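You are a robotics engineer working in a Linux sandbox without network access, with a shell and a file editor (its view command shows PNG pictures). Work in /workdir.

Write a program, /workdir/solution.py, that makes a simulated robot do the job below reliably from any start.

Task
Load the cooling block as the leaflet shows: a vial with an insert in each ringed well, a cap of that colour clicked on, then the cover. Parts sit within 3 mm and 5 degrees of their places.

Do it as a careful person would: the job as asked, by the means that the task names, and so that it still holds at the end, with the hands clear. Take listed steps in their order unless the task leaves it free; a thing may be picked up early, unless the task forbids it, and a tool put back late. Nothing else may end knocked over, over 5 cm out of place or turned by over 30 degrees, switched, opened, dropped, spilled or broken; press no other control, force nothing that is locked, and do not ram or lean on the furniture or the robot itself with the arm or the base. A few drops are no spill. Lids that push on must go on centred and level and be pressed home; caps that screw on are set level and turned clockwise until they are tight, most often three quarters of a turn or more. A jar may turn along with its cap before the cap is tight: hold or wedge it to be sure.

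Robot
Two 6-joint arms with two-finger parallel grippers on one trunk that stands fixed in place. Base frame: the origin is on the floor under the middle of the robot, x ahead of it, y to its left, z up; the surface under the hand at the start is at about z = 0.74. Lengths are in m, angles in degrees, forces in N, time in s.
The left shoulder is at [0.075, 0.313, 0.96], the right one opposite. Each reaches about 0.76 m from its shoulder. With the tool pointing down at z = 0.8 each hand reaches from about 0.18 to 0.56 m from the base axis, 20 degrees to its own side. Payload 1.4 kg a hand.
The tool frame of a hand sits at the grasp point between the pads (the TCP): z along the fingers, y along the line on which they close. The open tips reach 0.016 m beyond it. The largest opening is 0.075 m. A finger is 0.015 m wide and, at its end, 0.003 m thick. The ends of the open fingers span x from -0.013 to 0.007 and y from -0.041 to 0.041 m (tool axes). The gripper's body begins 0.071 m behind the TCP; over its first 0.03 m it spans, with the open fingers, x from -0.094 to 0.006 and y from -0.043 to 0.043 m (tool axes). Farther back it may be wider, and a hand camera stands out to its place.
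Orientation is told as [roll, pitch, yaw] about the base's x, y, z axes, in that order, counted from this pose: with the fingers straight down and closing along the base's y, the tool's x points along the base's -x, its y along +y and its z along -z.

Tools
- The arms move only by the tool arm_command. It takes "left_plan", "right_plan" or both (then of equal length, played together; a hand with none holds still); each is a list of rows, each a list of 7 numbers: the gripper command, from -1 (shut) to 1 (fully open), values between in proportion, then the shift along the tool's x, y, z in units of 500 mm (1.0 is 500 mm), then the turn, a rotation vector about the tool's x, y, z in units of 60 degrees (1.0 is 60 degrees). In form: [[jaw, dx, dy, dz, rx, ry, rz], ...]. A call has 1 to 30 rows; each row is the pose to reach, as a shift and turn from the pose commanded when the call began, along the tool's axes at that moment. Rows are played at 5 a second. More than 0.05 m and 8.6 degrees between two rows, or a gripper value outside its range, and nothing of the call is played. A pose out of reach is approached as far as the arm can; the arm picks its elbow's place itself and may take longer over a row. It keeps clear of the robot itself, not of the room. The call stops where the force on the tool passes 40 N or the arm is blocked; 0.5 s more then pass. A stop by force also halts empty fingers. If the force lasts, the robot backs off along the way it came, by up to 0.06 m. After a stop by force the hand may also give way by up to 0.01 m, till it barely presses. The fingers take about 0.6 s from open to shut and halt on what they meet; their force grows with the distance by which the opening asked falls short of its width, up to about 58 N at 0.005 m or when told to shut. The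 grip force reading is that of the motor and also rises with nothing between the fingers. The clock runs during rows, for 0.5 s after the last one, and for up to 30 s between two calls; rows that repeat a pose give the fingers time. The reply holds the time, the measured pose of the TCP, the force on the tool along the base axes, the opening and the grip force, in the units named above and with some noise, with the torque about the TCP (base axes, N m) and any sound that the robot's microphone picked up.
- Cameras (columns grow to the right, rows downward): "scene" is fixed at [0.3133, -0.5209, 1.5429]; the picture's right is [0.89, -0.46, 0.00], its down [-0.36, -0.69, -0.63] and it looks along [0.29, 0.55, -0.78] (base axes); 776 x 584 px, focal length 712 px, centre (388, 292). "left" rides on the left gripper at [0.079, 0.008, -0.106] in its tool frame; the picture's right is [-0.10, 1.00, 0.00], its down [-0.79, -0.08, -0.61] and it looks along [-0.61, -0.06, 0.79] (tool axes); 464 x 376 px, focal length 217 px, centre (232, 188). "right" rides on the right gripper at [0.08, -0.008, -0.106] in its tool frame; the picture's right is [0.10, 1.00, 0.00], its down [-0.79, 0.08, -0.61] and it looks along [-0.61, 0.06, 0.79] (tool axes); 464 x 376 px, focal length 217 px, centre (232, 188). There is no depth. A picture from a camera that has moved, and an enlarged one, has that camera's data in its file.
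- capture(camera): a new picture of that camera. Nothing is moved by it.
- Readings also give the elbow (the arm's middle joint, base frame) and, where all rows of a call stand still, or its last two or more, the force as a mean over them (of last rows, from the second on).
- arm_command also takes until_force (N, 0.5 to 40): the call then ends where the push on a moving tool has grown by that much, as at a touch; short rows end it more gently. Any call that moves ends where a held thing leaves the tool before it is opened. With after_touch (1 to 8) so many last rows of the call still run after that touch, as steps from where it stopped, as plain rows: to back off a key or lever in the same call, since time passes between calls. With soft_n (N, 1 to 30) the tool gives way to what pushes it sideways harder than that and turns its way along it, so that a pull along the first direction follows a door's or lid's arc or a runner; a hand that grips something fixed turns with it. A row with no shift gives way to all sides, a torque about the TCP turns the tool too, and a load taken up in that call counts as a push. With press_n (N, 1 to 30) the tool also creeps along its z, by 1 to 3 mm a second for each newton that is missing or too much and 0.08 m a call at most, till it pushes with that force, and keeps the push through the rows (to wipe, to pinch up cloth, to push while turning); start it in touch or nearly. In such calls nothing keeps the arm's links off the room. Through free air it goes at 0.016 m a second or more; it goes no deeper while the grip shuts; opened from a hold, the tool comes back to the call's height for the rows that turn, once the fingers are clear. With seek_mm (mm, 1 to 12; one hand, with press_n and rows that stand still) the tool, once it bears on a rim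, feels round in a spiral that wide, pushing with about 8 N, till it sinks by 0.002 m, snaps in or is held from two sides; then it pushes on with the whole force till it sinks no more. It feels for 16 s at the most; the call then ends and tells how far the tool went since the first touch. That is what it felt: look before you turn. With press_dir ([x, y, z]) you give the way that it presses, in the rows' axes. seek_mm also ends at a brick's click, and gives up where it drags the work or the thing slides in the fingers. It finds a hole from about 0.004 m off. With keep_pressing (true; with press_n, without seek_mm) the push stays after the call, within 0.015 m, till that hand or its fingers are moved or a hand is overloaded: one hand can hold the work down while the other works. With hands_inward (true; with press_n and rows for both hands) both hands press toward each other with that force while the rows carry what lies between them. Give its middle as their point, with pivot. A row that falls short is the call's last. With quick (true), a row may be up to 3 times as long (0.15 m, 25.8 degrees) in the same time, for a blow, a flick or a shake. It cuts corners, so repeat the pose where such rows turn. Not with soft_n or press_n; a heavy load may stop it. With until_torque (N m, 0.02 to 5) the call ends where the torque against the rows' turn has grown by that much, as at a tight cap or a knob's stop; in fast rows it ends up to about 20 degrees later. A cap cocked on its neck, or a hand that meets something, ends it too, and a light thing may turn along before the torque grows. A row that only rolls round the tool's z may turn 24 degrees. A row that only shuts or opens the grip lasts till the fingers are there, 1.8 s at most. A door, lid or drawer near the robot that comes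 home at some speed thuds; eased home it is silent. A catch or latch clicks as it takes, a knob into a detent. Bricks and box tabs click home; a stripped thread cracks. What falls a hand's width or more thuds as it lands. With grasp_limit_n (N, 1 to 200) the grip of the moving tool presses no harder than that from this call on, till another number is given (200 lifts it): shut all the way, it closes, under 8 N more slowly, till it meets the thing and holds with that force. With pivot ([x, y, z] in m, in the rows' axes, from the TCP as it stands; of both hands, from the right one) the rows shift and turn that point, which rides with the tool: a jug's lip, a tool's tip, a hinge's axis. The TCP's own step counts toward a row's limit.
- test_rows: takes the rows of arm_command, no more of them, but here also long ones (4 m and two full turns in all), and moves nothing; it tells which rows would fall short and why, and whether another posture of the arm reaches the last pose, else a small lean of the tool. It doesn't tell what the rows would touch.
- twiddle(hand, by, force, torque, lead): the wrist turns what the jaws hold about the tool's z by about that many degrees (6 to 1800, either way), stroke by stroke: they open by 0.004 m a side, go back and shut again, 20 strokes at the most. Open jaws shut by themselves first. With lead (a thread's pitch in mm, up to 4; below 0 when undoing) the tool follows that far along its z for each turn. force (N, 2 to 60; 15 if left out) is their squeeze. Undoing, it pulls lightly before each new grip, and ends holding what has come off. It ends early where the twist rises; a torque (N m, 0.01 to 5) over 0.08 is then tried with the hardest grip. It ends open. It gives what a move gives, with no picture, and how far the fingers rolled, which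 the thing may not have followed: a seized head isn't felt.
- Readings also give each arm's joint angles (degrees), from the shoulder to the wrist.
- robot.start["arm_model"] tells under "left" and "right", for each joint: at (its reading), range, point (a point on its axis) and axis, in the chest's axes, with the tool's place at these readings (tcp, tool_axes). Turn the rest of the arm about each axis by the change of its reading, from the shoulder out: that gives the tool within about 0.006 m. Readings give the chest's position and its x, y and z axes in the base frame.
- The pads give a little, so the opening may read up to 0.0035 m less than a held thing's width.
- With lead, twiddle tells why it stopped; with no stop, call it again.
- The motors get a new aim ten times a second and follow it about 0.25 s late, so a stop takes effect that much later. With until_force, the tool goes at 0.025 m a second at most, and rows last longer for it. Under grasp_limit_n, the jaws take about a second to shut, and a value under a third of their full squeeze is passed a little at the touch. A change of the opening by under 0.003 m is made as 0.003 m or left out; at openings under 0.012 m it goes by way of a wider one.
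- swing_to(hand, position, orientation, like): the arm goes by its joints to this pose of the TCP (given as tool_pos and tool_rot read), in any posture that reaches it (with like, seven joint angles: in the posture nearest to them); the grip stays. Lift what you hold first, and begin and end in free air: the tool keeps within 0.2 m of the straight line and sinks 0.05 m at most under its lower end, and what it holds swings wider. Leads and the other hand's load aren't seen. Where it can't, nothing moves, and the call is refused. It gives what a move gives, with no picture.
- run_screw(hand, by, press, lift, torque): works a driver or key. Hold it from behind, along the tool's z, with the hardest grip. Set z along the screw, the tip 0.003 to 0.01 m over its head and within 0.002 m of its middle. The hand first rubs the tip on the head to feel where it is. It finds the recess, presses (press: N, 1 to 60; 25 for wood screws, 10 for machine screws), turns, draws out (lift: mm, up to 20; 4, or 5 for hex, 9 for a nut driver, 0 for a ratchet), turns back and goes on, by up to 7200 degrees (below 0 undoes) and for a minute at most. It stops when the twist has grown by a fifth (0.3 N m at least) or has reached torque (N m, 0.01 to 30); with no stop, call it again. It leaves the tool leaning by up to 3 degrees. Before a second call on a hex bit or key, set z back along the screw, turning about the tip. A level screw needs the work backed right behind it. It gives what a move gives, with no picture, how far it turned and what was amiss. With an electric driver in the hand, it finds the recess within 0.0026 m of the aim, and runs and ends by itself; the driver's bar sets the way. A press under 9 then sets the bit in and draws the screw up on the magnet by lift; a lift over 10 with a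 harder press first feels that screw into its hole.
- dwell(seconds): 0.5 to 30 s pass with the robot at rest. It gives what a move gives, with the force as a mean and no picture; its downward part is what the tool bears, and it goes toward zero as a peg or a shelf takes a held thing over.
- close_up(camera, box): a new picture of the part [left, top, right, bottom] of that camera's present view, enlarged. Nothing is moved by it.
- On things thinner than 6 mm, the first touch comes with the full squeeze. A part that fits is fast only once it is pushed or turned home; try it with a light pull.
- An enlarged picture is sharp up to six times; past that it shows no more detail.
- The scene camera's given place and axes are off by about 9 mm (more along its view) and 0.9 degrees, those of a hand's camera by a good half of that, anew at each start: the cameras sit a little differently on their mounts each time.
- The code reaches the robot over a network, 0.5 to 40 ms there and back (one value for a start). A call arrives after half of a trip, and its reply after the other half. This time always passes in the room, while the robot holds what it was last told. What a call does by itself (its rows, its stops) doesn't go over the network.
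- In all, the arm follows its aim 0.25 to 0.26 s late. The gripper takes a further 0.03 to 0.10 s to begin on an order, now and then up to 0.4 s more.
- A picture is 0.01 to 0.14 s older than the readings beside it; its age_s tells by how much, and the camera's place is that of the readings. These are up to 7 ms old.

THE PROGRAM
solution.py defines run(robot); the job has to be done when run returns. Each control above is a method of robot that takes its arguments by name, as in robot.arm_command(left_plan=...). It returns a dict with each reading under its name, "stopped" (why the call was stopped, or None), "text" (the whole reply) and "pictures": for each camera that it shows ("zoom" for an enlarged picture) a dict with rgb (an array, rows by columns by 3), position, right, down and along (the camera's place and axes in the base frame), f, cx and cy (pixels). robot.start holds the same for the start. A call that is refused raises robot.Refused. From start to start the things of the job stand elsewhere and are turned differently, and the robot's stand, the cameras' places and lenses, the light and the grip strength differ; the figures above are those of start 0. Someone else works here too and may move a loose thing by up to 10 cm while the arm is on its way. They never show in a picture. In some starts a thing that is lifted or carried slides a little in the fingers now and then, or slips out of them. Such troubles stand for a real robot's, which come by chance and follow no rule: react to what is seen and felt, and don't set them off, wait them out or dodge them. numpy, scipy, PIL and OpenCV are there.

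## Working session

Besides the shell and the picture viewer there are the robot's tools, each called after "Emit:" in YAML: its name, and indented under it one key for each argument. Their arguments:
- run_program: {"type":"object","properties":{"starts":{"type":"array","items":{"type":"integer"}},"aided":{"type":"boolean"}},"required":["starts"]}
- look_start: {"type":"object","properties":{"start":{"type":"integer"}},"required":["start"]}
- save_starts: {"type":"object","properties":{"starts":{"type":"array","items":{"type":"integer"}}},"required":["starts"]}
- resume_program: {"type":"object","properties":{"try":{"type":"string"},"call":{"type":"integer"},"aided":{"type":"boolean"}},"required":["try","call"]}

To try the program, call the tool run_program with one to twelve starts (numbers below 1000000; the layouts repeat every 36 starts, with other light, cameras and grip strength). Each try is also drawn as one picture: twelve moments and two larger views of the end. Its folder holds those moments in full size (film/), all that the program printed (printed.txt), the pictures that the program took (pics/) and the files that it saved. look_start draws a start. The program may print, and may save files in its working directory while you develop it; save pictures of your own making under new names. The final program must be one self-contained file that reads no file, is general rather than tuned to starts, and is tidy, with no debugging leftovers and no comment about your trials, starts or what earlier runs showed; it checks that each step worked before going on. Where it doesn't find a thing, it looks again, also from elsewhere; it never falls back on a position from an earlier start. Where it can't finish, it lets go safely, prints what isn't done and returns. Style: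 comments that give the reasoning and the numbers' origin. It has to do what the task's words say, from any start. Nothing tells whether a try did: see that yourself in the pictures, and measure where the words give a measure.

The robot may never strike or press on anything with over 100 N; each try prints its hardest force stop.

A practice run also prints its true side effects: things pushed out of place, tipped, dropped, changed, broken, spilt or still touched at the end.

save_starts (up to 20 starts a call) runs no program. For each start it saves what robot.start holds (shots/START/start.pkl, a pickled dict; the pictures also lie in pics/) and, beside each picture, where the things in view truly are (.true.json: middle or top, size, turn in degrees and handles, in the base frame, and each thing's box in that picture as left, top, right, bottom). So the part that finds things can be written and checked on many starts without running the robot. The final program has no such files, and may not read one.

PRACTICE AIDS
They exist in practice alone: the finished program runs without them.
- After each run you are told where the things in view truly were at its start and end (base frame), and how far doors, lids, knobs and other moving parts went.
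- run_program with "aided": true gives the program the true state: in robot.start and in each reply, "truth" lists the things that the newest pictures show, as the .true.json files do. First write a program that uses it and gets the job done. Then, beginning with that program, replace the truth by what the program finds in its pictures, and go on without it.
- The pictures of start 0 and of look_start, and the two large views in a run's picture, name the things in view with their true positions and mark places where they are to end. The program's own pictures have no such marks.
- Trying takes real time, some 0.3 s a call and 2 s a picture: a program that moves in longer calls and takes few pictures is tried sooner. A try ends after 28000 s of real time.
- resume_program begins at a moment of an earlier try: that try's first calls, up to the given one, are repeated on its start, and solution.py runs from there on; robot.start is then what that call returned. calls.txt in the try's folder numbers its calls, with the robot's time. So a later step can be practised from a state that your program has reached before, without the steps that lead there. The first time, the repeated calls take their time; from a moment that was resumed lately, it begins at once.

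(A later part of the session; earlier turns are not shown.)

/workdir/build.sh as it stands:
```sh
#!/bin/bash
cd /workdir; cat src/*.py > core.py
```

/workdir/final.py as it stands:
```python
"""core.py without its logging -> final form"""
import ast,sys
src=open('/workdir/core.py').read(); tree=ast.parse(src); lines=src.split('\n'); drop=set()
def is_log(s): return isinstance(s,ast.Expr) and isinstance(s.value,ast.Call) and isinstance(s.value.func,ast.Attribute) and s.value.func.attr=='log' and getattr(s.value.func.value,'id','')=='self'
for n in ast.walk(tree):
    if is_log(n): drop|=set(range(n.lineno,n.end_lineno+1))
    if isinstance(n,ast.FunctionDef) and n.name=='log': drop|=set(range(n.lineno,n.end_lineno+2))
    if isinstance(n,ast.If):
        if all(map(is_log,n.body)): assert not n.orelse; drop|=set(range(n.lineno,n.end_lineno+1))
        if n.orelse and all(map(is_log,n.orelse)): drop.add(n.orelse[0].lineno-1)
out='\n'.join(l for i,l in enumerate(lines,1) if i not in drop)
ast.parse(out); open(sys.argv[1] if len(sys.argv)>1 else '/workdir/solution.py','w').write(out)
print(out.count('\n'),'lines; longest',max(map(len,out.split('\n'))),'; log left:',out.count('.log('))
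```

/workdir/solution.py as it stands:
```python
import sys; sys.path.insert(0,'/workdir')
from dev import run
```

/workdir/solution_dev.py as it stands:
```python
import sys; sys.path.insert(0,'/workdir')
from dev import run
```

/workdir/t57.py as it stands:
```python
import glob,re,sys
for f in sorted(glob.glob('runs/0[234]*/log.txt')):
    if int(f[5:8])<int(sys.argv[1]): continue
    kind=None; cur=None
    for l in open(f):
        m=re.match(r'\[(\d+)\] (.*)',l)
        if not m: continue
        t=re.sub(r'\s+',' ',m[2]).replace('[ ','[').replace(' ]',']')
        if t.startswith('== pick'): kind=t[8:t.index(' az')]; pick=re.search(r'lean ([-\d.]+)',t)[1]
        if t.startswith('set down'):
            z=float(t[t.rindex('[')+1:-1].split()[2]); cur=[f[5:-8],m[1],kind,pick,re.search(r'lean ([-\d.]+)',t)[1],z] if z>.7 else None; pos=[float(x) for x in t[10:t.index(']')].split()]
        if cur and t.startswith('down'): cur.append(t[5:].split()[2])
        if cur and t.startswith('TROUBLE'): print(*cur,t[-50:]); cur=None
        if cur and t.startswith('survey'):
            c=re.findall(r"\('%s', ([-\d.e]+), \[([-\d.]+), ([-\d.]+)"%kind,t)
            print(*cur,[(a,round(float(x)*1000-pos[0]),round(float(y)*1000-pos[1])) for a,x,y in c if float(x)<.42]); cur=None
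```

View /workdir/v/m.png

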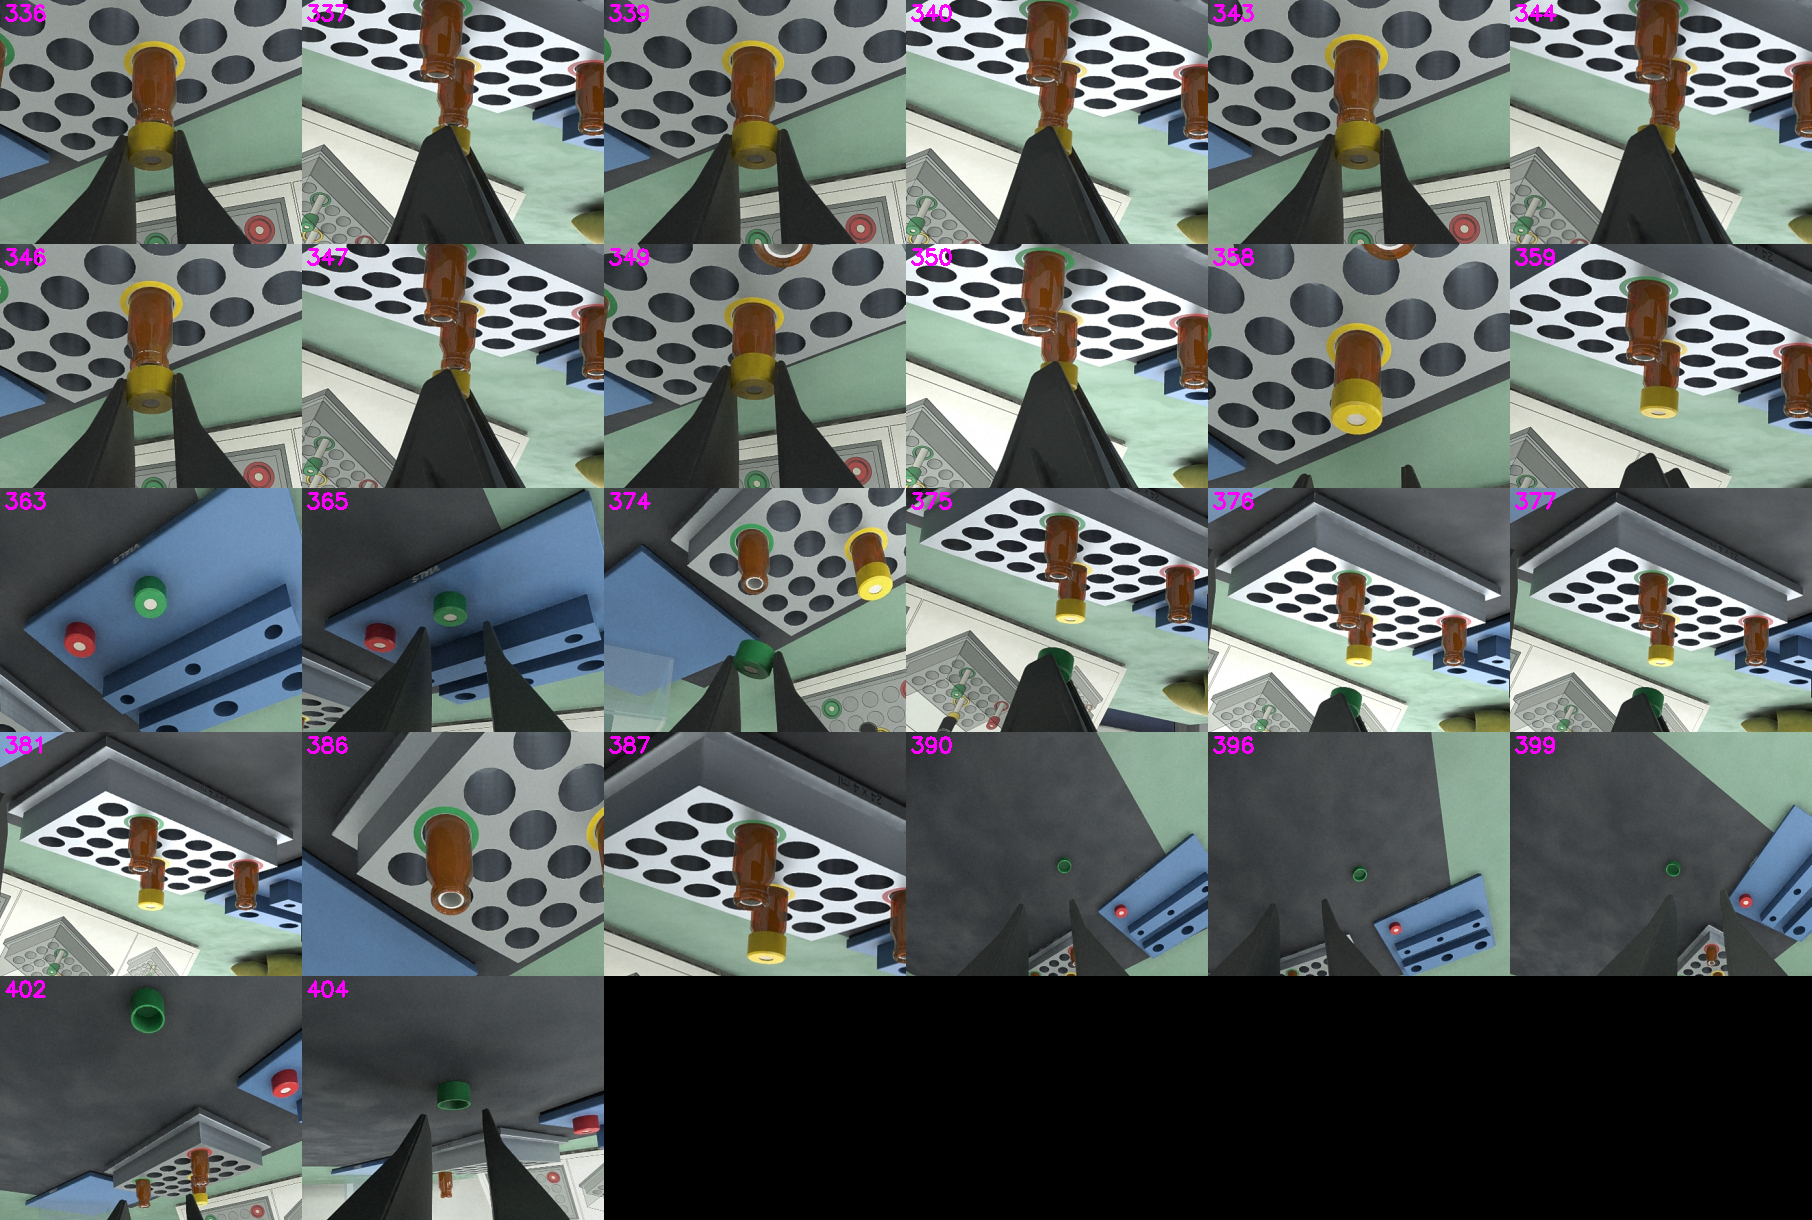

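```bash
cd /workdir; cp solution_dev.py solution.py
```

```text
(no output)
```

Emit:
run_program:
  starts: [1011,1081,1084,1085,1090,1099,1112,1115,1082,1087,1088,1089]

```text
start 1011: the program ran to its end; ended at 503 s after 369 calls; force stops 0; side effects: none; picture: runs/041_start1011/film.png
truly, at the start (base frame, m): amber vial middle [0.546, 0.15, 0.77], turned 127.0 degrees; vial insert middle [0.482, 0.135, 0.768], turned -90.0 degrees; amber vial middle [0.526, 0.09, 0.77], turned -90.0 degrees; vial insert middle [0.482, 0.09, 0.768], turned -90.0 degrees; amber vial middle [0.547, 0.038, 0.77], turned -101.0 degrees; vial insert middle [0.482, 0.045, 0.768], turned -90.0 degrees; clear block cover middle [0.518, -0.344, 0.781], turned 125.0 degrees; red snap cap middle [0.432, 0.033, 0.752], turned 123.0 degrees; yellow snap cap middle [0.442, 0.135, 0.752], turned -90.0 degrees; green snap cap middle [0.442, 0.09, 0.752], turned -90.0 degrees; vial cooling block middle [0.49, -0.11, 0.753], turned -90.0 degrees; cover board middle [0.442, -0.326, 0.744], turned -67.0 degrees; vial board middle [0.49, 0.09, 0.752], turned -90.0 degrees; yellow duster middle [0.608, 0.296, 0.757], its own corners [[0.501, 0.366, 0.741], [0.505, 0.263, 0.741], [0.697, 0.287, 0.741], [0.648, 0.405, 0.741]], 33% lying open
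truly, at the end (base frame, m): amber vial middle [0.46, -0.141, 0.77], turned 107.0 degrees; vial insert middle [0.461, -0.06, 0.771], turned -99.0 degrees; amber vial middle [0.46, -0.06, 0.77], turned -104.0 degrees; vial insert middle [0.5, -0.1, 0.771], turned -98.0 degrees; amber vial middle [0.5, -0.1, 0.77], turned -110.0 degrees; vial insert middle [0.461, -0.141, 0.771], turned -110.0 degrees; clear block cover middle [0.49, -0.111, 0.783], turned 90.0 degrees; red snap cap middle [0.46, -0.06, 0.79], turned 125.0 degrees; yellow snap cap middle [0.5, -0.1, 0.79], turned -105.0 degrees; green snap cap middle [0.46, -0.141, 0.79], turned -106.0 degrees; cover board middle [0.442, -0.326, 0.744], turned -67.0 degrees; vial cooling block middle [0.49, -0.11, 0.753], turned -90.0 degrees; yellow duster middle [0.608, 0.296, 0.757], its own corners [[0.501, 0.366, 0.741], [0.505, 0.263, 0.741], [0.697, 0.287, 0.741], [0.648, 0.405, 0.741]], 33% lying open; vial board middle [0.49, 0.09, 0.752], turned -90.0 degrees
done 365 375

start 1081: the program ran to its end; ended at 638 s after 455 calls; force stops 0; side effects: none; picture: runs/041_start1081/film.png
truly, at the start (base frame, m): amber vial middle [0.535, 0.239, 0.77], turned -91.0 degrees; vial insert middle [0.491, 0.24, 0.768], turned -91.0 degrees; amber vial middle [0.534, 0.194, 0.77], turned -91.0 degrees; vial insert middle [0.49, 0.195, 0.768], turned -91.0 degrees; amber vial middle [0.523, 0.103, 0.747], turned -10.0 degrees; vial insert middle [0.49, 0.15, 0.768], turned -91.0 degrees; clear block cover middle [0.496, -0.23, 0.783], turned -166.0 degrees; red snap cap middle [0.45, 0.151, 0.752], turned -91.0 degrees; yellow snap cap middle [0.451, 0.241, 0.752], turned -91.0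 degrees; green snap cap middle [0.45, 0.196, 0.752], turned -91.0 degrees; vial board middle [0.498, 0.195, 0.752], turned -91.0 degrees; vial cooling block middle [0.49, -0.01, 0.753], turned -90.0 degrees; cover board middle [0.498, -0.191, 0.744], turned -84.0 degrees; yellow duster middle [0.608, 0.396, 0.757], its own corners [[0.501, 0.466, 0.741], [0.505, 0.363, 0.741], [0.697, 0.387, 0.741], [0.648, 0.505, 0.741]], 33% lying open
truly, at the end (base frame, m): amber vial middle [0.46, -0.04, 0.77], turned -120.0 degrees; vial insert middle [0.461, 0.04, 0.771], turned -118.0 degrees; amber vial middle [0.5, 0.0, 0.77], turned -108.0 degrees; vial insert middle [0.5, 0.0, 0.771], turned -100.0 degrees; amber vial middle [0.46, 0.04, 0.77], turned -36.0 degrees; vial insert middle [0.46, -0.041, 0.771], turned -109.0 degrees; clear block cover middle [0.489, -0.011, 0.783], turned -90.0 degrees; red snap cap middle [0.46, 0.04, 0.79], turned -101.0 degrees; yellow snap cap middle [0.5, 0.0, 0.79], turned -115.0 degrees; green snap cap middle [0.46, -0.04, 0.79], turned -99.0 degrees; vial board middle [0.499, 0.195, 0.752], turned -91.0 degrees; cover board middle [0.498, -0.191, 0.744], turned -84.0 degrees; yellow duster middle [0.608, 0.396, 0.757], its own corners [[0.501, 0.466, 0.741], [0.505, 0.363, 0.741], [0.697, 0.387, 0.741], [0.648, 0.505, 0.741]], 33% lying open; vial cooling block middle [0.49, -0.01, 0.753], turned -90.0 degrees
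done 451 440

start 1084: the program ran to its end; ended at 651 s after 463 calls; force stops 0; side effects: none; picture: runs/041_start1084/film.png
truly, at the start (base frame, m): amber vial middle [0.526, 0.185, 0.77], turned -90.0 degrees; vial insert middle [0.482, 0.185, 0.768], turned -90.0 degrees; amber vial middle [0.526, 0.14, 0.77], turned -90.0 degrees; vial insert middle [0.482, 0.14, 0.768], turned -90.0 degrees; amber vial middle [0.535, 0.049, 0.747], turned 171.0 degrees; vial insert middle [0.482, 0.095, 0.768], turned -90.0 degrees; clear block cover middle [0.543, -0.281, 0.783], turned 160.0 degrees; red snap cap middle [0.442, 0.095, 0.752], turned -90.0 degrees; yellow snap cap middle [0.442, 0.185, 0.752], turned -90.0 degrees; green snap cap middle [0.433, 0.126, 0.752], turned -70.0 degrees; vial cooling block middle [0.49, -0.06, 0.753], turned -90.0 degrees; cover board middle [0.506, -0.244, 0.744], turned -92.0 degrees; vial board middle [0.49, 0.14, 0.752], turned -90.0 degrees; yellow duster middle [0.608, 0.346, 0.757], its own corners [[0.501, 0.416, 0.741], [0.505, 0.313, 0.741], [0.697, 0.337, 0.741], [0.648, 0.455, 0.741]], 33% lying open
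truly, at the end (base frame, m): amber vial middle [0.5, -0.05, 0.77], turned -109.0 degrees; vial insert middle [0.461, -0.011, 0.771], turned -106.0 degrees; amber vial middle [0.46, -0.09, 0.77], turned -111.0 degrees; vial insert middle [0.459, -0.09, 0.771], turned -119.0 degrees; amber vial middle [0.46, -0.011, 0.77], turned 137.0 degrees; vial insert middle [0.499, -0.05, 0.771], turned -98.0 degrees; clear block cover middle [0.49, -0.06, 0.783], turned -90.0 degrees; red snap cap middle [0.46, -0.011, 0.79], turned -97.0 degrees; yellow snap cap middle [0.5, -0.05, 0.79], turned -109.0 degrees; green snap cap middle [0.46, -0.09, 0.79], turned -85.0 degrees; cover board middle [0.506, -0.244, 0.744], turned -92.0 degrees; vial board middle [0.491, 0.14, 0.752], turned -90.0 degrees; yellow duster middle [0.608, 0.346, 0.757], its own corners [[0.501, 0.416, 0.741], [0.505, 0.313, 0.741], [0.697, 0.337, 0.741], [0.648, 0.455, 0.741]], 33% lying open; vial cooling block middle [0.49, -0.06, 0.753], turned -90.0 degrees
done 459 456

start 1085: the program ran to its end; ended at 546 s after 432 calls; force stops 0; side effects: none; picture: runs/041_start1085/film.png
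truly, at the start (base frame, m): amber vial middle [0.509, 0.265, 0.747], turned 4.0 degrees; vial insert middle [0.482, 0.215, 0.768], turned -84.0 degrees; amber vial middle [0.53, 0.176, 0.77], turned -84.0 degrees; vial insert middle [0.487, 0.171, 0.768], turned -84.0 degrees; amber vial middle [0.536, 0.131, 0.77], turned -84.0 degrees; vial insert middle [0.492, 0.126, 0.768], turned -84.0 degrees; clear block cover middle [0.486, -0.254, 0.783], turned 114.0 degrees; red snap cap middle [0.452, 0.122, 0.752], turned -84.0 degrees; yellow snap cap middle [0.447, 0.227, 0.752], turned -88.0 degrees; green snap cap middle [0.447, 0.166, 0.752], turned -83.0 degrees; vial cooling block middle [0.49, -0.01, 0.753], turned -90.0 degrees; cover board middle [0.479, -0.184, 0.744], turned -98.0 degrees; vial board middle [0.495, 0.172, 0.752], turned -84.0 degrees
truly, at the end (base frame, m): amber vial middle [0.46, 0.04, 0.77], turned 151.0 degrees; vial insert middle [0.46, 0.041, 0.771], turned -110.0 degrees; amber vial middle [0.5, 0.0, 0.77], turned -94.0 degrees; vial insert middle [0.46, -0.04, 0.771], turned -112.0 degrees; amber vial middle [0.46, -0.04, 0.77], turned -98.0 degrees; vial insert middle [0.5, 0.0, 0.771], turned -94.0 degrees; clear block cover middle [0.49, -0.01, 0.783], turned 90.0 degrees; red snap cap middle [0.46, 0.04, 0.79], turned -88.0 degrees; yellow snap cap middle [0.5, 0.0, 0.79], turned -105.0 degrees; green snap cap middle [0.46, -0.04, 0.79], turned -102.0 degrees; cover board middle [0.479, -0.184, 0.744], turned -98.0 degrees; vial board middle [0.495, 0.171, 0.752], turned -84.0 degrees; yellow duster middle [0.608, 0.396, 0.757], its own corners [[0.501, 0.466, 0.741], [0.505, 0.363, 0.741], [0.697, 0.387, 0.741],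 [0.648, 0.505, 0.741]], 33% lying open; vial cooling block middle [0.49, -0.01, 0.753], turned -90.0 degrees
done 428 396

start 1090: the program ran to its end; ended at 635 s after 463 calls; force stops 0; side effects: none; picture: runs/041_start1090/film.png
truly, at the start (base frame, m): amber vial middle [0.567, 0.191, 0.77], turned -93.0 degrees; vial insert middle [0.523, 0.194, 0.768], turned -93.0 degrees; amber vial middle [0.586, 0.121, 0.77], turned 164.0 degrees; vial insert middle [0.52, 0.149, 0.768], turned -93.0 degrees; amber vial middle [0.548, 0.056, 0.747], turned 4.0 degrees; vial insert middle [0.518, 0.104, 0.768], turned -93.0 degrees; clear block cover middle [0.481, -0.244, 0.783], turned -170.0 degrees; red snap cap middle [0.493, 0.12, 0.752], turned 86.0 degrees; yellow snap cap middle [0.483, 0.196, 0.752], turned -93.0 degrees; green snap cap middle [0.48, 0.151, 0.752], turned -93.0 degrees; vial board middle [0.528, 0.149, 0.752], turned -93.0 degrees; vial cooling block middle [0.54, -0.06, 0.753], turned -90.0 degrees; cover board middle [0.543, -0.239, 0.744], turned -98.0 degrees; yellow duster middle [0.658, 0.346, 0.757], its own corners [[0.551, 0.416, 0.741], [0.555, 0.313, 0.741], [0.747, 0.337, 0.741], [0.698, 0.455, 0.741]], 33% lying open
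truly, at the end (base frame, m): amber vial middle [0.51, -0.091, 0.77], turned -104.0 degrees; vial insert middle [0.51, -0.01, 0.771], turned -124.0 degrees; amber vial middle [0.55, -0.051, 0.77], turned 150.0 degrees; vial insert middle [0.551, -0.051, 0.771], turned -107.0 degrees; amber vial middle [0.51, -0.01, 0.77], turned 1.0 degrees; clear block cover middle [0.54, -0.06, 0.783], turned -90.0 degrees; red snap cap middle [0.51, -0.01, 0.79], turned 57.0 degrees; yellow snap cap middle [0.55, -0.051, 0.79], turned -110.0 degrees; green snap cap middle [0.51, -0.091, 0.79], turned -112.0 degrees; cover board middle [0.543, -0.239, 0.744], turned -98.0 degrees; vial board middle [0.529, 0.149, 0.752], turned -93.0 degrees; yellow duster middle [0.658, 0.346, 0.757], its own corners [[0.551, 0.416, 0.741], [0.555, 0.313, 0.741], [0.747, 0.337, 0.741], [0.698, 0.455, 0.741]], 33% lying open; vial cooling block middle [0.54, -0.06, 0.753], turned -90.0 degrees
done 459 438

start 1099: the program ran to its end; ended at 702 s after 479 calls; force stops 0; side effects: none; picture: runs/041_start1099/film.png
truly, at the start (base frame, m): amber vial middle [0.576, 0.185, 0.77], turned -90.0 degrees; vial insert middle [0.532, 0.185, 0.768], turned -90.0 degrees; amber vial middle [0.576, 0.14, 0.77], turned -90.0 degrees; vial insert middle [0.532, 0.14, 0.768], turned -90.0 degrees; amber vial middle [0.563, 0.049, 0.747], turned -8.0 degrees; vial insert middle [0.532, 0.095, 0.768], turned -90.0 degrees; clear block cover middle [0.535, -0.324, 0.781], turned -87.0 degrees; red snap cap middle [0.492, 0.095, 0.752], turned -90.0 degrees; yellow snap cap middle [0.502, 0.189, 0.752], turned 127.0 degrees; green snap cap middle [0.502, 0.155, 0.752],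 turned -173.0 degrees; vial cooling block middle [0.54, -0.06, 0.753], turned -90.0 degrees; cover board middle [0.482, -0.28, 0.744], turned -86.0 degrees; vial board middle [0.54, 0.14, 0.752], turned -90.0 degrees
truly, at the end (base frame, m): amber vial middle [0.511, -0.091, 0.77], turned -104.0 degrees; amber vial middle [0.551, -0.051, 0.77], turned -105.0 degrees; vial insert middle [0.551, -0.051, 0.771], turned -103.0 degrees; amber vial middle [0.511, -0.011, 0.77], turned -85.0 degrees; vial insert middle [0.511, -0.011, 0.771], turned -108.0 degrees; clear block cover middle [0.541, -0.062, 0.783], turned -90.0 degrees; red snap cap middle [0.511, -0.011, 0.79], turned -77.0 degrees; yellow snap cap middle [0.551, -0.051, 0.79], turned 109.0 degrees; green snap cap middle [0.511, -0.091, 0.79], turned 168.0 degrees; cover board middle [0.482, -0.28, 0.744], turned -86.0 degrees; vial board middle [0.54, 0.14, 0.752], turned -90.0 degrees; yellow duster middle [0.658, 0.346, 0.757], its own corners [[0.551, 0.416, 0.741], [0.555, 0.313, 0.741], [0.747, 0.337, 0.741], [0.698, 0.455, 0.741]], 33% lying open; vial cooling block middle [0.541, -0.061, 0.753], turned -90.0 degrees
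the red cap: it isn't where it was
done 474 486

start 1112: the program ran to its end; ended at 666 s after 469 calls; force stops 0; side effects: none; picture: runs/041_start1112/film.png
truly, at the start (base frame, m): amber vial middle [0.523, 0.236, 0.77], turned -91.0 degrees; vial insert middle [0.479, 0.237, 0.768], turned -91.0 degrees; amber vial middle [0.522, 0.191, 0.77], turned -91.0 degrees; vial insert middle [0.478, 0.192, 0.768], turned -91.0 degrees; amber vial middle [0.51, 0.1, 0.747], turned 9.0 degrees; vial insert middle [0.477, 0.147, 0.768], turned -91.0 degrees; clear block cover middle [0.501, -0.263, 0.782], turned 73.0 degrees; red snap cap middle [0.437, 0.148, 0.752], turned -91.0 degrees; yellow snap cap middle [0.439, 0.238, 0.752], turned -91.0 degrees; green snap cap middle [0.438, 0.193, 0.752], turned -91.0 degrees; vial board middle [0.486, 0.192, 0.752], turned -91.0 degrees; vial cooling block middle [0.49, -0.01, 0.753], turned -90.0 degrees; cover board middle [0.48, -0.228, 0.744], turned -101.0 degrees; yellow duster middle [0.608, 0.396, 0.757], its own corners [[0.501, 0.466, 0.741], [0.505, 0.363, 0.741], [0.697, 0.387, 0.741], [0.648, 0.505, 0.741]], 33% lying open
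truly, at the end (base frame, m): amber vial middle [0.46, -0.04, 0.77], turned -108.0 degrees; vial insert middle [0.461, -0.04, 0.771], turned -117.0 degrees; amber vial middle [0.5, 0.0, 0.77], turned -100.0 degrees; vial insert middle [0.5, 0.0, 0.771], turned -105.0 degrees; amber vial middle [0.46, 0.04, 0.77], turned -7.0 degrees; vial insert middle [0.46, 0.04, 0.771], turned -98.0 degrees; clear block cover middle [0.491, -0.01, 0.783], turned 90.0 degrees; red snap cap middle [0.46, 0.04, 0.79], turned -99.0 degrees; yellow snap cap middle [0.5, 0.0, 0.79], turned -106.0 degrees; green snap cap middle [0.46, -0.04, 0.79], turned -110.0 degrees; cover board middle [0.48, -0.228, 0.744], turned -101.0 degrees; vial board middle [0.487, 0.193, 0.752], turned -91.0 degrees; yellow duster middle [0.608, 0.396, 0.757], its own corners [[0.501, 0.466, 0.741], [0.505, 0.363, 0.741], [0.697, 0.387, 0.741], [0.648, 0.505, 0.741]], 33% lying open; vial cooling block middle [0.49, -0.01, 0.753], turned -90.0 degrees
done 465 476

start 1115: the program ran to its end; ended at 578 s after 437 calls; force stops 0; side effects: none; picture: runs/041_start1115/film.png
truly, at the start (base frame, m): amber vial middle [0.437, 0.211, 0.77], turned -52.0 degrees; vial insert middle [0.483, 0.226, 0.768], turned -86.0 degrees; amber vial middle [0.53, 0.184, 0.77], turned -86.0 degrees; vial insert middle [0.486, 0.181, 0.768], turned -86.0 degrees; amber vial middle [0.533, 0.139, 0.77], turned -86.0 degrees; vial insert middle [0.489, 0.136, 0.768], turned -86.0 degrees; clear block cover middle [0.482, -0.28, 0.783], turned 82.0 degrees; red snap cap middle [0.449, 0.133, 0.752], turned -86.0 degrees; yellow snap cap middle [0.438, 0.255, 0.748], turned -177.0 degrees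; green snap cap middle [0.446, 0.178, 0.752], turned -86.0 degrees; vial cooling block middle [0.49, -0.01, 0.753], turned -90.0 degrees; vial board middle [0.494, 0.181, 0.752], turned -86.0 degrees; cover board middle [0.481, -0.229, 0.744], turned -120.0 degrees
truly, at the end (base frame, m): amber vial middle [0.5, 0.0, 0.77], turned -70.0 degrees; vial insert middle [0.461, 0.04, 0.771], turned -119.0 degrees; amber vial middle [0.46, 0.04, 0.77], turned -101.0 degrees; vial insert middle [0.46, -0.041, 0.771], turned -101.0 degrees; amber vial middle [0.46, -0.04, 0.77], turned -106.0 degrees; vial insert middle [0.5, 0.0, 0.771], turned -96.0 degrees; clear block cover middle [0.489, -0.011, 0.783], turned 90.0 degrees; red snap cap middle [0.46, 0.04, 0.79], turned -93.0 degrees; yellow snap cap middle [0.5, 0.0, 0.79], turned 7.0 degrees; green snap cap middle [0.46, -0.04, 0.79], turned -107.0 degrees; cover board middle [0.481, -0.229, 0.744], turned -120.0 degrees; vial board middle [0.494, 0.181, 0.752], turned -87.0 degrees; yellow duster middle [0.608, 0.396, 0.757], its own corners [[0.501, 0.466, 0.741], [0.505, 0.363, 0.741], [0.697, 0.387, 0.741], [0.648, 0.505, 0.741]], 33% lying open; vial cooling block middle [0.49, -0.01, 0.753], turned -90.0 degrees; vial set leaflet middle [0.739, -0.116, 0.873], turned -78.0 degrees
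done 432 409

start 1082: the program ran to its end; ended at 496 s after 377 calls; force stops 0; side effects: none; picture: runs/041_start1082/film.png
truly, at the start (base frame, m): amber vial middle [0.526, 0.185, 0.77], turned -90.0 degrees; vial insert middle [0.482, 0.185, 0.768], turned -90.0 degrees; amber vial middle [0.526, 0.14, 0.77], turned -90.0 degrees; vial insert middle [0.482, 0.14, 0.768], turned -90.0 degrees; amber vial middle [0.549, 0.09, 0.77], turned -107.0 degrees; vial insert middle [0.482, 0.095, 0.768], turned -90.0 degrees; clear block cover middle [0.5, -0.263, 0.783], turned -175.0 degrees; red snap cap middle [0.442, 0.095, 0.752], turned -90.0 degrees; yellow snap cap middle [0.442, 0.185, 0.752], turned -90.0 degrees; green snap cap middle [0.442, 0.14, 0.752], turned -90.0 degrees; vial board middle [0.49, 0.14, 0.752], turned -90.0 degrees; vial cooling block middle [0.49, -0.06, 0.753], turned -90.0 degrees; cover board middle [0.48, -0.252, 0.744], turned -89.0 degrees; yellow duster middle [0.608, 0.346, 0.757], its own corners [[0.501, 0.416, 0.741], [0.505, 0.313, 0.741], [0.697, 0.337, 0.741], [0.648, 0.455, 0.741]], 33% lying open; vial set leaflet middle [0.71, -0.087, 0.873], turned -91.0 degrees
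truly, at the end (base frame, m): amber vial middle [0.46, -0.01, 0.77], turned -111.0 degrees; vial insert middle [0.46, -0.091, 0.771], turned -115.0 degrees; amber vial middle [0.5, -0.05, 0.77], turned -105.0 degrees; vial insert middle [0.46, -0.009, 0.771], turned -104.0 degrees; amber vial middle [0.46, -0.091, 0.77], turned -124.0 degrees; vial insert middle [0.5, -0.05, 0.771], turned -90.0 degrees; clear block cover middle [0.49, -0.061, 0.783], turned -90.0 degrees; red snap cap middle [0.46, -0.01, 0.79], turned -96.0 degrees; yellow snap cap middle [0.5, -0.05, 0.79], turned -107.0 degrees; green snap cap middle [0.46, -0.091, 0.79], turned -107.0 degrees; cover board middle [0.48, -0.252, 0.744], turned -89.0 degrees; vial board middle [0.49, 0.14, 0.752], turned -90.0 degrees; yellow duster middle [0.608, 0.346, 0.757], its own corners [[0.501, 0.416, 0.741], [0.505, 0.313, 0.741], [0.697, 0.337, 0.741], [0.648, 0.455, 0.741]], 33% lying open; vial cooling block middle [0.49, -0.06, 0.753], turned -90.0 degrees; vial set leaflet middle [0.71, -0.087, 0.873], turned -91.0 degrees
done 373 338

start 1087: the program ran to its end; ended at 544 s after 408 calls; force stops 0; side effects: none; picture: runs/041_start1087/film.png
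truly, at the start (base frame, m): amber vial middle [0.576, 0.188, 0.77], turned -96.0 degrees; vial insert middle [0.532, 0.193, 0.768], turned -96.0 degrees; amber vial middle [0.571, 0.144, 0.77], turned -96.0 degrees; vial insert middle [0.528, 0.148, 0.768], turned -96.0 degrees; amber vial middle [0.567, 0.099, 0.77], turned -96.0 degrees; vial insert middle [0.523, 0.103, 0.768], turned -96.0 degrees; clear block cover middle [0.487, -0.236, 0.783], turned 173.0 degrees; red snap cap middle [0.483, 0.107, 0.752], turned -96.0 degrees; yellow snap cap middle [0.492, 0.197, 0.752], turned -96.0 degrees; green snap cap middle [0.488, 0.152, 0.752], turned -96.0 degrees; vial board middle [0.536, 0.147, 0.752], turned -96.0 degrees; vial cooling block middle [0.54, -0.06, 0.753], turned -90.0 degrees; cover board middle [0.533, -0.247, 0.744], turned -104.0 degrees; yellow duster middle [0.658, 0.346, 0.757], its own corners [[0.551, 0.416, 0.741], [0.555, 0.313, 0.741], [0.747, 0.337, 0.741], [0.698, 0.455, 0.741]], 33% lying open
truly, at the end (base frame, m): amber vial middle [0.51, -0.01, 0.77], turned -114.0 degrees; vial insert middle [0.51, -0.01, 0.771], turned -111.0 degrees; amber vial middle [0.51, -0.09, 0.77], turned -113.0 degrees; vial insert middle [0.55, -0.051, 0.771], turned -108.0 degrees; amber vial middle [0.55, -0.051, 0.77], turned -105.0 degrees; vial insert middle [0.511, -0.09, 0.771], turned -141.0 degrees; clear block cover middle [0.541, -0.06, 0.783], turned -90.0 degrees; red snap cap middle [0.51, -0.01, 0.79], turned -106.0 degrees; yellow snap cap middle [0.55, -0.051, 0.79], turned -112.0 degrees; green snap cap middle [0.51, -0.09, 0.79], turned -108.0 degrees; cover board middle [0.533, -0.247, 0.744], turned -104.0 degrees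; vial board middle [0.536, 0.148, 0.752], turned -96.0 degrees; yellow duster middle [0.658, 0.346, 0.757], its own corners [[0.551, 0.416, 0.741], [0.555, 0.313, 0.741], [0.747, 0.337, 0.741], [0.698, 0.455, 0.741]], 33% lying open; vial cooling block middle [0.54, -0.06, 0.753], turned -90.0 degrees
done 404 391

start 1088: the program ran to its end; ended at 517 s after 406 calls; force stops 0; side effects: none; picture: runs/041_start1088/film.png
truly, at the start (base frame, m): amber vial middle [0.523, 0.247, 0.77], turned -81.0 degrees; vial insert middle [0.48, 0.241, 0.768], turned -81.0 degrees; amber vial middle [0.53, 0.203, 0.77], turned -81.0 degrees; vial insert middle [0.487, 0.196, 0.768], turned -81.0 degrees; amber vial middle [0.537, 0.159, 0.77], turned -81.0 degrees; vial insert middle [0.494, 0.152, 0.768], turned -81.0 degrees; clear block cover middle [0.5, -0.166, 0.782], turned -95.0 degrees; red snap cap middle [0.454, 0.145, 0.752], turned -81.0 degrees; yellow snap cap middle [0.44, 0.234, 0.752], turned -81.0 degrees; green snap cap middle [0.447, 0.19, 0.752], turned -81.0 degrees; vial cooling block middle [0.49, -0.01, 0.753], turned -90.0 degrees; cover board middle [0.474, -0.212, 0.744], turned -97.0 degrees; vial board middle [0.495, 0.197, 0.752], turned -81.0 degrees; yellow duster middle [0.608, 0.396, 0.757], its own corners [[0.501, 0.466, 0.741], [0.505, 0.363, 0.741], [0.697, 0.387, 0.741], [0.648, 0.505, 0.741]], 33% lying open
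truly, at the end (base frame, m): amber vial middle [0.46, -0.04, 0.77], turned -107.0 degrees; vial insert middle [0.46, -0.04, 0.771], turned -97.0 degrees; amber vial middle [0.5, 0.0, 0.77], turned -101.0 degrees; vial insert middle [0.46, 0.04, 0.771], turned -97.0 degrees; amber vial middle [0.46, 0.04, 0.77], turned -91.0 degrees; vial insert middle [0.5, 0.0, 0.771], turned -94.0 degrees; clear block cover middle [0.49, -0.011, 0.783], turned -90.0 degrees; red snap cap middle [0.46, 0.04, 0.79], turned -88.0 degrees; yellow snap cap middle [0.5, 0.0, 0.79], turned -102.0 degrees; green snap cap middle [0.46, -0.04, 0.79], turned -101.0 degrees; cover board middle [0.473, -0.212, 0.744], turned -96.0 degrees; vial board middle [0.495, 0.197, 0.752], turned -81.0 degrees; yellow duster middle [0.608, 0.396, 0.757], its own corners [[0.501, 0.466, 0.741], [0.505, 0.363, 0.741], [0.697, 0.387, 0.741], [0.648, 0.505, 0.741]], 33% lying open; vial cooling block middle [0.49, -0.01, 0.753], turned -90.0 degrees
done 402 365

start 1089: the program ran to its end; ended at 487 s after 365 calls; force stops 0; side effects: none; picture: runs/041_start1089/film.png
truly, at the start (base frame, m): amber vial middle [0.578, 0.228, 0.77], turned -94.0 degrees; vial insert middle [0.534, 0.232, 0.768], turned -94.0 degrees; amber vial middle [0.575, 0.183, 0.77], turned -94.0 degrees; vial insert middle [0.531, 0.187, 0.768], turned -94.0 degrees; amber vial middle [0.571, 0.138, 0.77], turned -94.0 degrees; vial insert middle [0.527, 0.142, 0.768], turned -94.0 degrees; clear block cover middle [0.524, -0.208, 0.783], turned 84.0 degrees; red snap cap middle [0.487, 0.145, 0.752], turned -94.0 degrees; yellow snap cap middle [0.507, 0.225, 0.752], turned 83.0 degrees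; green snap cap middle [0.491, 0.19, 0.752], turned -94.0 degrees; vial cooling block middle [0.54, -0.01, 0.753], turned -90.0 degrees; cover board middle [0.562, -0.194, 0.744], turned -88.0 degrees; vial board middle [0.539, 0.186, 0.752], turned -94.0 degrees
truly, at the end (base frame, m): amber vial middle [0.51, 0.04, 0.77], turned -108.0 degrees; amber vial middle [0.51, -0.041, 0.77], turned -114.0 degrees; vial insert middle [0.51, -0.04, 0.771], turned -111.0 degrees; amber vial middle [0.55, 0.0, 0.77], turned -98.0 degrees; vial insert middle [0.55, 0.0, 0.771], turned -113.0 degrees; clear block cover middle [0.541, -0.01, 0.783], turned 90.0 degrees; red snap cap middle [0.51, 0.04, 0.79], turned -98.0 degrees; yellow snap cap middle [0.55, 0.0, 0.79], turned 66.0 degrees; green snap cap middle [0.51, -0.041, 0.79], turned -113.0 degrees; vial board middle [0.539, 0.186, 0.752], turned -94.0 degrees; cover board middle [0.562, -0.194, 0.744], turned -88.0 degrees; yellow duster middle [0.658, 0.396, 0.757], its own corners [[0.551, 0.466, 0.741], [0.555, 0.363, 0.741], [0.747, 0.387, 0.741], [0.698, 0.505, 0.741]], 33% lying open; vial cooling block middle [0.54, -0.01, 0.753], turned -90.0 degrees
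done 361 321
```

```bash
cd /workdir; sed -n '/step 8/,/step 9/p' runs/041_start1099/log.txt | sed 's/  */ /g' | cut -c1-190 | head -24; python stats.py 041; python t57.py 41
```

```text
[384] #### step 8 the red cap 422
[384] == pick red cap az -24.9 lean 28.0 0.0256 [ 1. 0. 13.] gap 4.8 cost 0.0209
[390] board 0.81 [184] [ 0.04 -1.75 -0.96 4.13 -5.26 9.57]
[390] look red cap True 0.933 [105] [-0.27 0.39 -0.12 1.58 3.46 0. ]
[390] reversed -30
[392] board 0.745 [149] [ 0.39 -1.6 -1.02 0.64 2.37 -2.59]
[392] look red cap True 0 [104] [0. 0. 0. 0. 0. 0.]
[392] TROUBLE the red cap it isn't where it was
[399] placed [0. 0.] [105 104] [0. 0. 0. 0. 0. 0.]
[408] survey [0.5 0.1 0.74] True [('red cap', 1, [0.515, 0.167, 0.752])]
[408] == pick red cap az 3.7 lean 32.0 0.0256 [ 1. 0. 13.] gap 1.4 cost 4.6
[411] board 0.785 [247] [ 2.05 0.24 -2.67 7.6 1.19 5.82]
[411] look red cap True 0.923 [104] [-0.31 -0.63 0.48 2. -4.49 -0. ]
[411] reversed -25
[413] board 0.81 [216] [-2.79 0.53 0.23 1.91 6.05 4.75]
[413] look red cap True 0.99 [104] [ 1.29 0.67 0.22 1.57 -7.39 0. ]
[415] at grasp [-0.62 -0.97 0.1 2.57 0.7 -0.07]
[416] grip 14.3
[418] way in: az -29.3 lean 32.2
[422] held [0.84 0.77] [61 30] [-1.76 -0.04 -0.57 4.89 -0.33 -3.08]
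[422] reversed -7
[422] vial [0.93 0.85] [100 114] [-0.01 0.47 0. -3.18 -4.1 0. ]
[422] error [-0.96 0.71 38.38] turn [-0.34 -0.01 -0. ]
[425] held [0.92 0.82] [62 28] [-0.06 0.04 0.01 -1.57 3.98 0.99]
-empty shows       n=  36 med -49.00   -69.5@041/1099:97 -65.5@041/1099:137 -64@041/1087:126 -62.5@041/1090:105
-measures cap      n=  36 med  -3.00   -11@041/1088:356 -10@041/1081:379 -7@041/1085:328 -7@041/1090:416
-measures cover    n=  12 med  -3.00   -10@041/1115:424 -6@041/1011:357 -6@041/1084:451 -5@041/1112:457
-measures insert   n=  36 med  -3.00   -9@041/1085:237 -5@041/1090:259 -4@041/1084:276 -4@041/1084:306
-measures vial     n=  36 med  -4.00   -9@041/1085:192 -9@041/1088:162 -9@041/1112:103 -8@041/1082:101
-push              n=  30 med -16.00   -19@041/1081:327 -19@041/1081:412 -19@041/1082:332 -19@041/1084:407
-reversed cap      n=  74 med  29.00   7@041/1099:422 10@041/1011:276 12@041/1087:315 12@041/1088:263
-reversed insert   n=  72 med  32.00   13@041/1087:183 14@041/1087:155 17@041/1099:267 18@041/1090:268
-reversed vial     n=  88 med  64.00   -71@041/1112:180 -68@041/1099:174 -65@041/1084:167 -43@041/1112:147
fingers            n=  24 med   0.97   0.905@041/1081:13 0.932@041/1099:34 0.937@041/1087:41 0.941@041/1081:34
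gap cap            n=  38 med   4.70   1.4@041/1099:408 3.8@041/1099:354 4@041/1082:244 4@041/1090:379
gap cover          n=  12 med  96.60   53.4@041/1084:412 72.7@041/1011:321 81.1@041/1087:366 83.1@041/1088:365
gap insert         n=  36 med  25.40   19@041/1011:151 19.1@041/1085:197 19.2@041/1088:167 19.7@041/1084:224
gap vial           n=  52 med  14.40   4.3@041/1081:161 4.4@041/1112:177 4.4@041/1112:180 4.6@041/1084:130
held cap           n= 144 med   0.89   0.73@041/1011:279 0.74@041/1087:321 0.75@041/1011:282 0.75@041/1087:315
held cover         n=  52 med   0.74   0.65@041/1115:409 0.67@041/1082:358 0.67@041/1115:403 0.67@041/1115:417
held insert        n= 123 med   0.93   0.84@041/1088:183 0.85@041/1082:183 0.86@041/1011:194 0.86@041/1082:189
held vial          n= 169 med   0.88   0.71@041/1081:86 0.72@041/1089:113 0.72@041/1089:145 0.72@041/1112:229
insert shows       n=  36 med 236.50   213@041/1099:263 213.5@041/1088:248 217@041/1099:315 219@041/1085:296
inspect            n=  36 med   0.94   0.667@041/1115:432 0.688@041/1011:365 0.729@041/1088:402 0.771@041/1085:428
look cap           n=  76 med   0.97   0@041/1099:392 0.876@041/1115:346 0.886@041/1011:234 0.892@041/1090:385
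look cover         n=  24 med   0.84   0.767@041/1088:371 0.772@041/1088:373 0.801@041/1085:401 0.805@041/1090:431
look insert        n=  72 med   0.99   0.793@041/1099:242 0.804@041/1087:157 0.811@041/1099:269 0.833@041/1087:185
look vial          n=  99 med   0.93   0.577@041/1112:180 0.64@041/1112:147 0.648@041/1099:174 0.649@041/1084:167
placed cap         n=  37 med   0.95   0@041/1099:399 0.81@041/1011:289 0.93@041/1084:346 0.93@041/1090:379
placed cover       n=  12 med   0.88   0.74@041/1087:402 0.77@041/1082:371 0.81@041/1084:457 0.82@041/1090:457
placed vial        n=  36 med   0.80   0.72@041/1087:126 0.73@041/1085:124 0.75@041/1089:154 0.75@041/1112:238
vial cap           n= 108 med   0.83   0.67@041/1088:353 0.68@041/1112:412 0.69@041/1088:350 0.7@041/1081:365
vial insert        n=  86 med   0.87   0.72@041/1084:302 0.72@041/1088:240 0.73@041/1112:308 0.74@041/1115:245
041_start1081 171 vial 40.0 -43.3 0.99 7.72 [('1', 2, -2)]
041_start1084 177 vial 40.0 -43.3 0.99 4.76 [('1', 2, -3)]
041_start1085 135 vial 40.0 -44.1 0.99 2.48 [('1', 3, -5)]
041_start1090 183 vial 40.0 -46.7 1.0 3.05 [('1', -2, -7)]
041_start1099 184 vial 40.0 -46.6 1.0 2.71 [('1', -3, -7)]
041_start1112 191 vial 40.0 -47.0 1.0 1.53 [('1', -4, -7)]
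041_start1115 265 yellow cap 35.0 -30.9 0.91 -3.62 [('1', 8, -4)]
```

```bash
cd /workdir && ./build.sh && python final.py && awk 'length>120' solution.py | head && python unused.py solution.py; wc -l solution.py; grep -n "self.log\|truth\|open(" solution.py | head -20
```

```text
2395 lines; longest 120 ; log left: 0
unused def run
unused in outline {'view'}
unused in fit_held {'tool'}
undefined set()
2395 solution.py
3:The parts have well under a millimetre of play, while the arms' readings miss the truth by up to two
619:    The readings miss the truth by up to 2 cm and several degrees, but smoothly. Every picture
```

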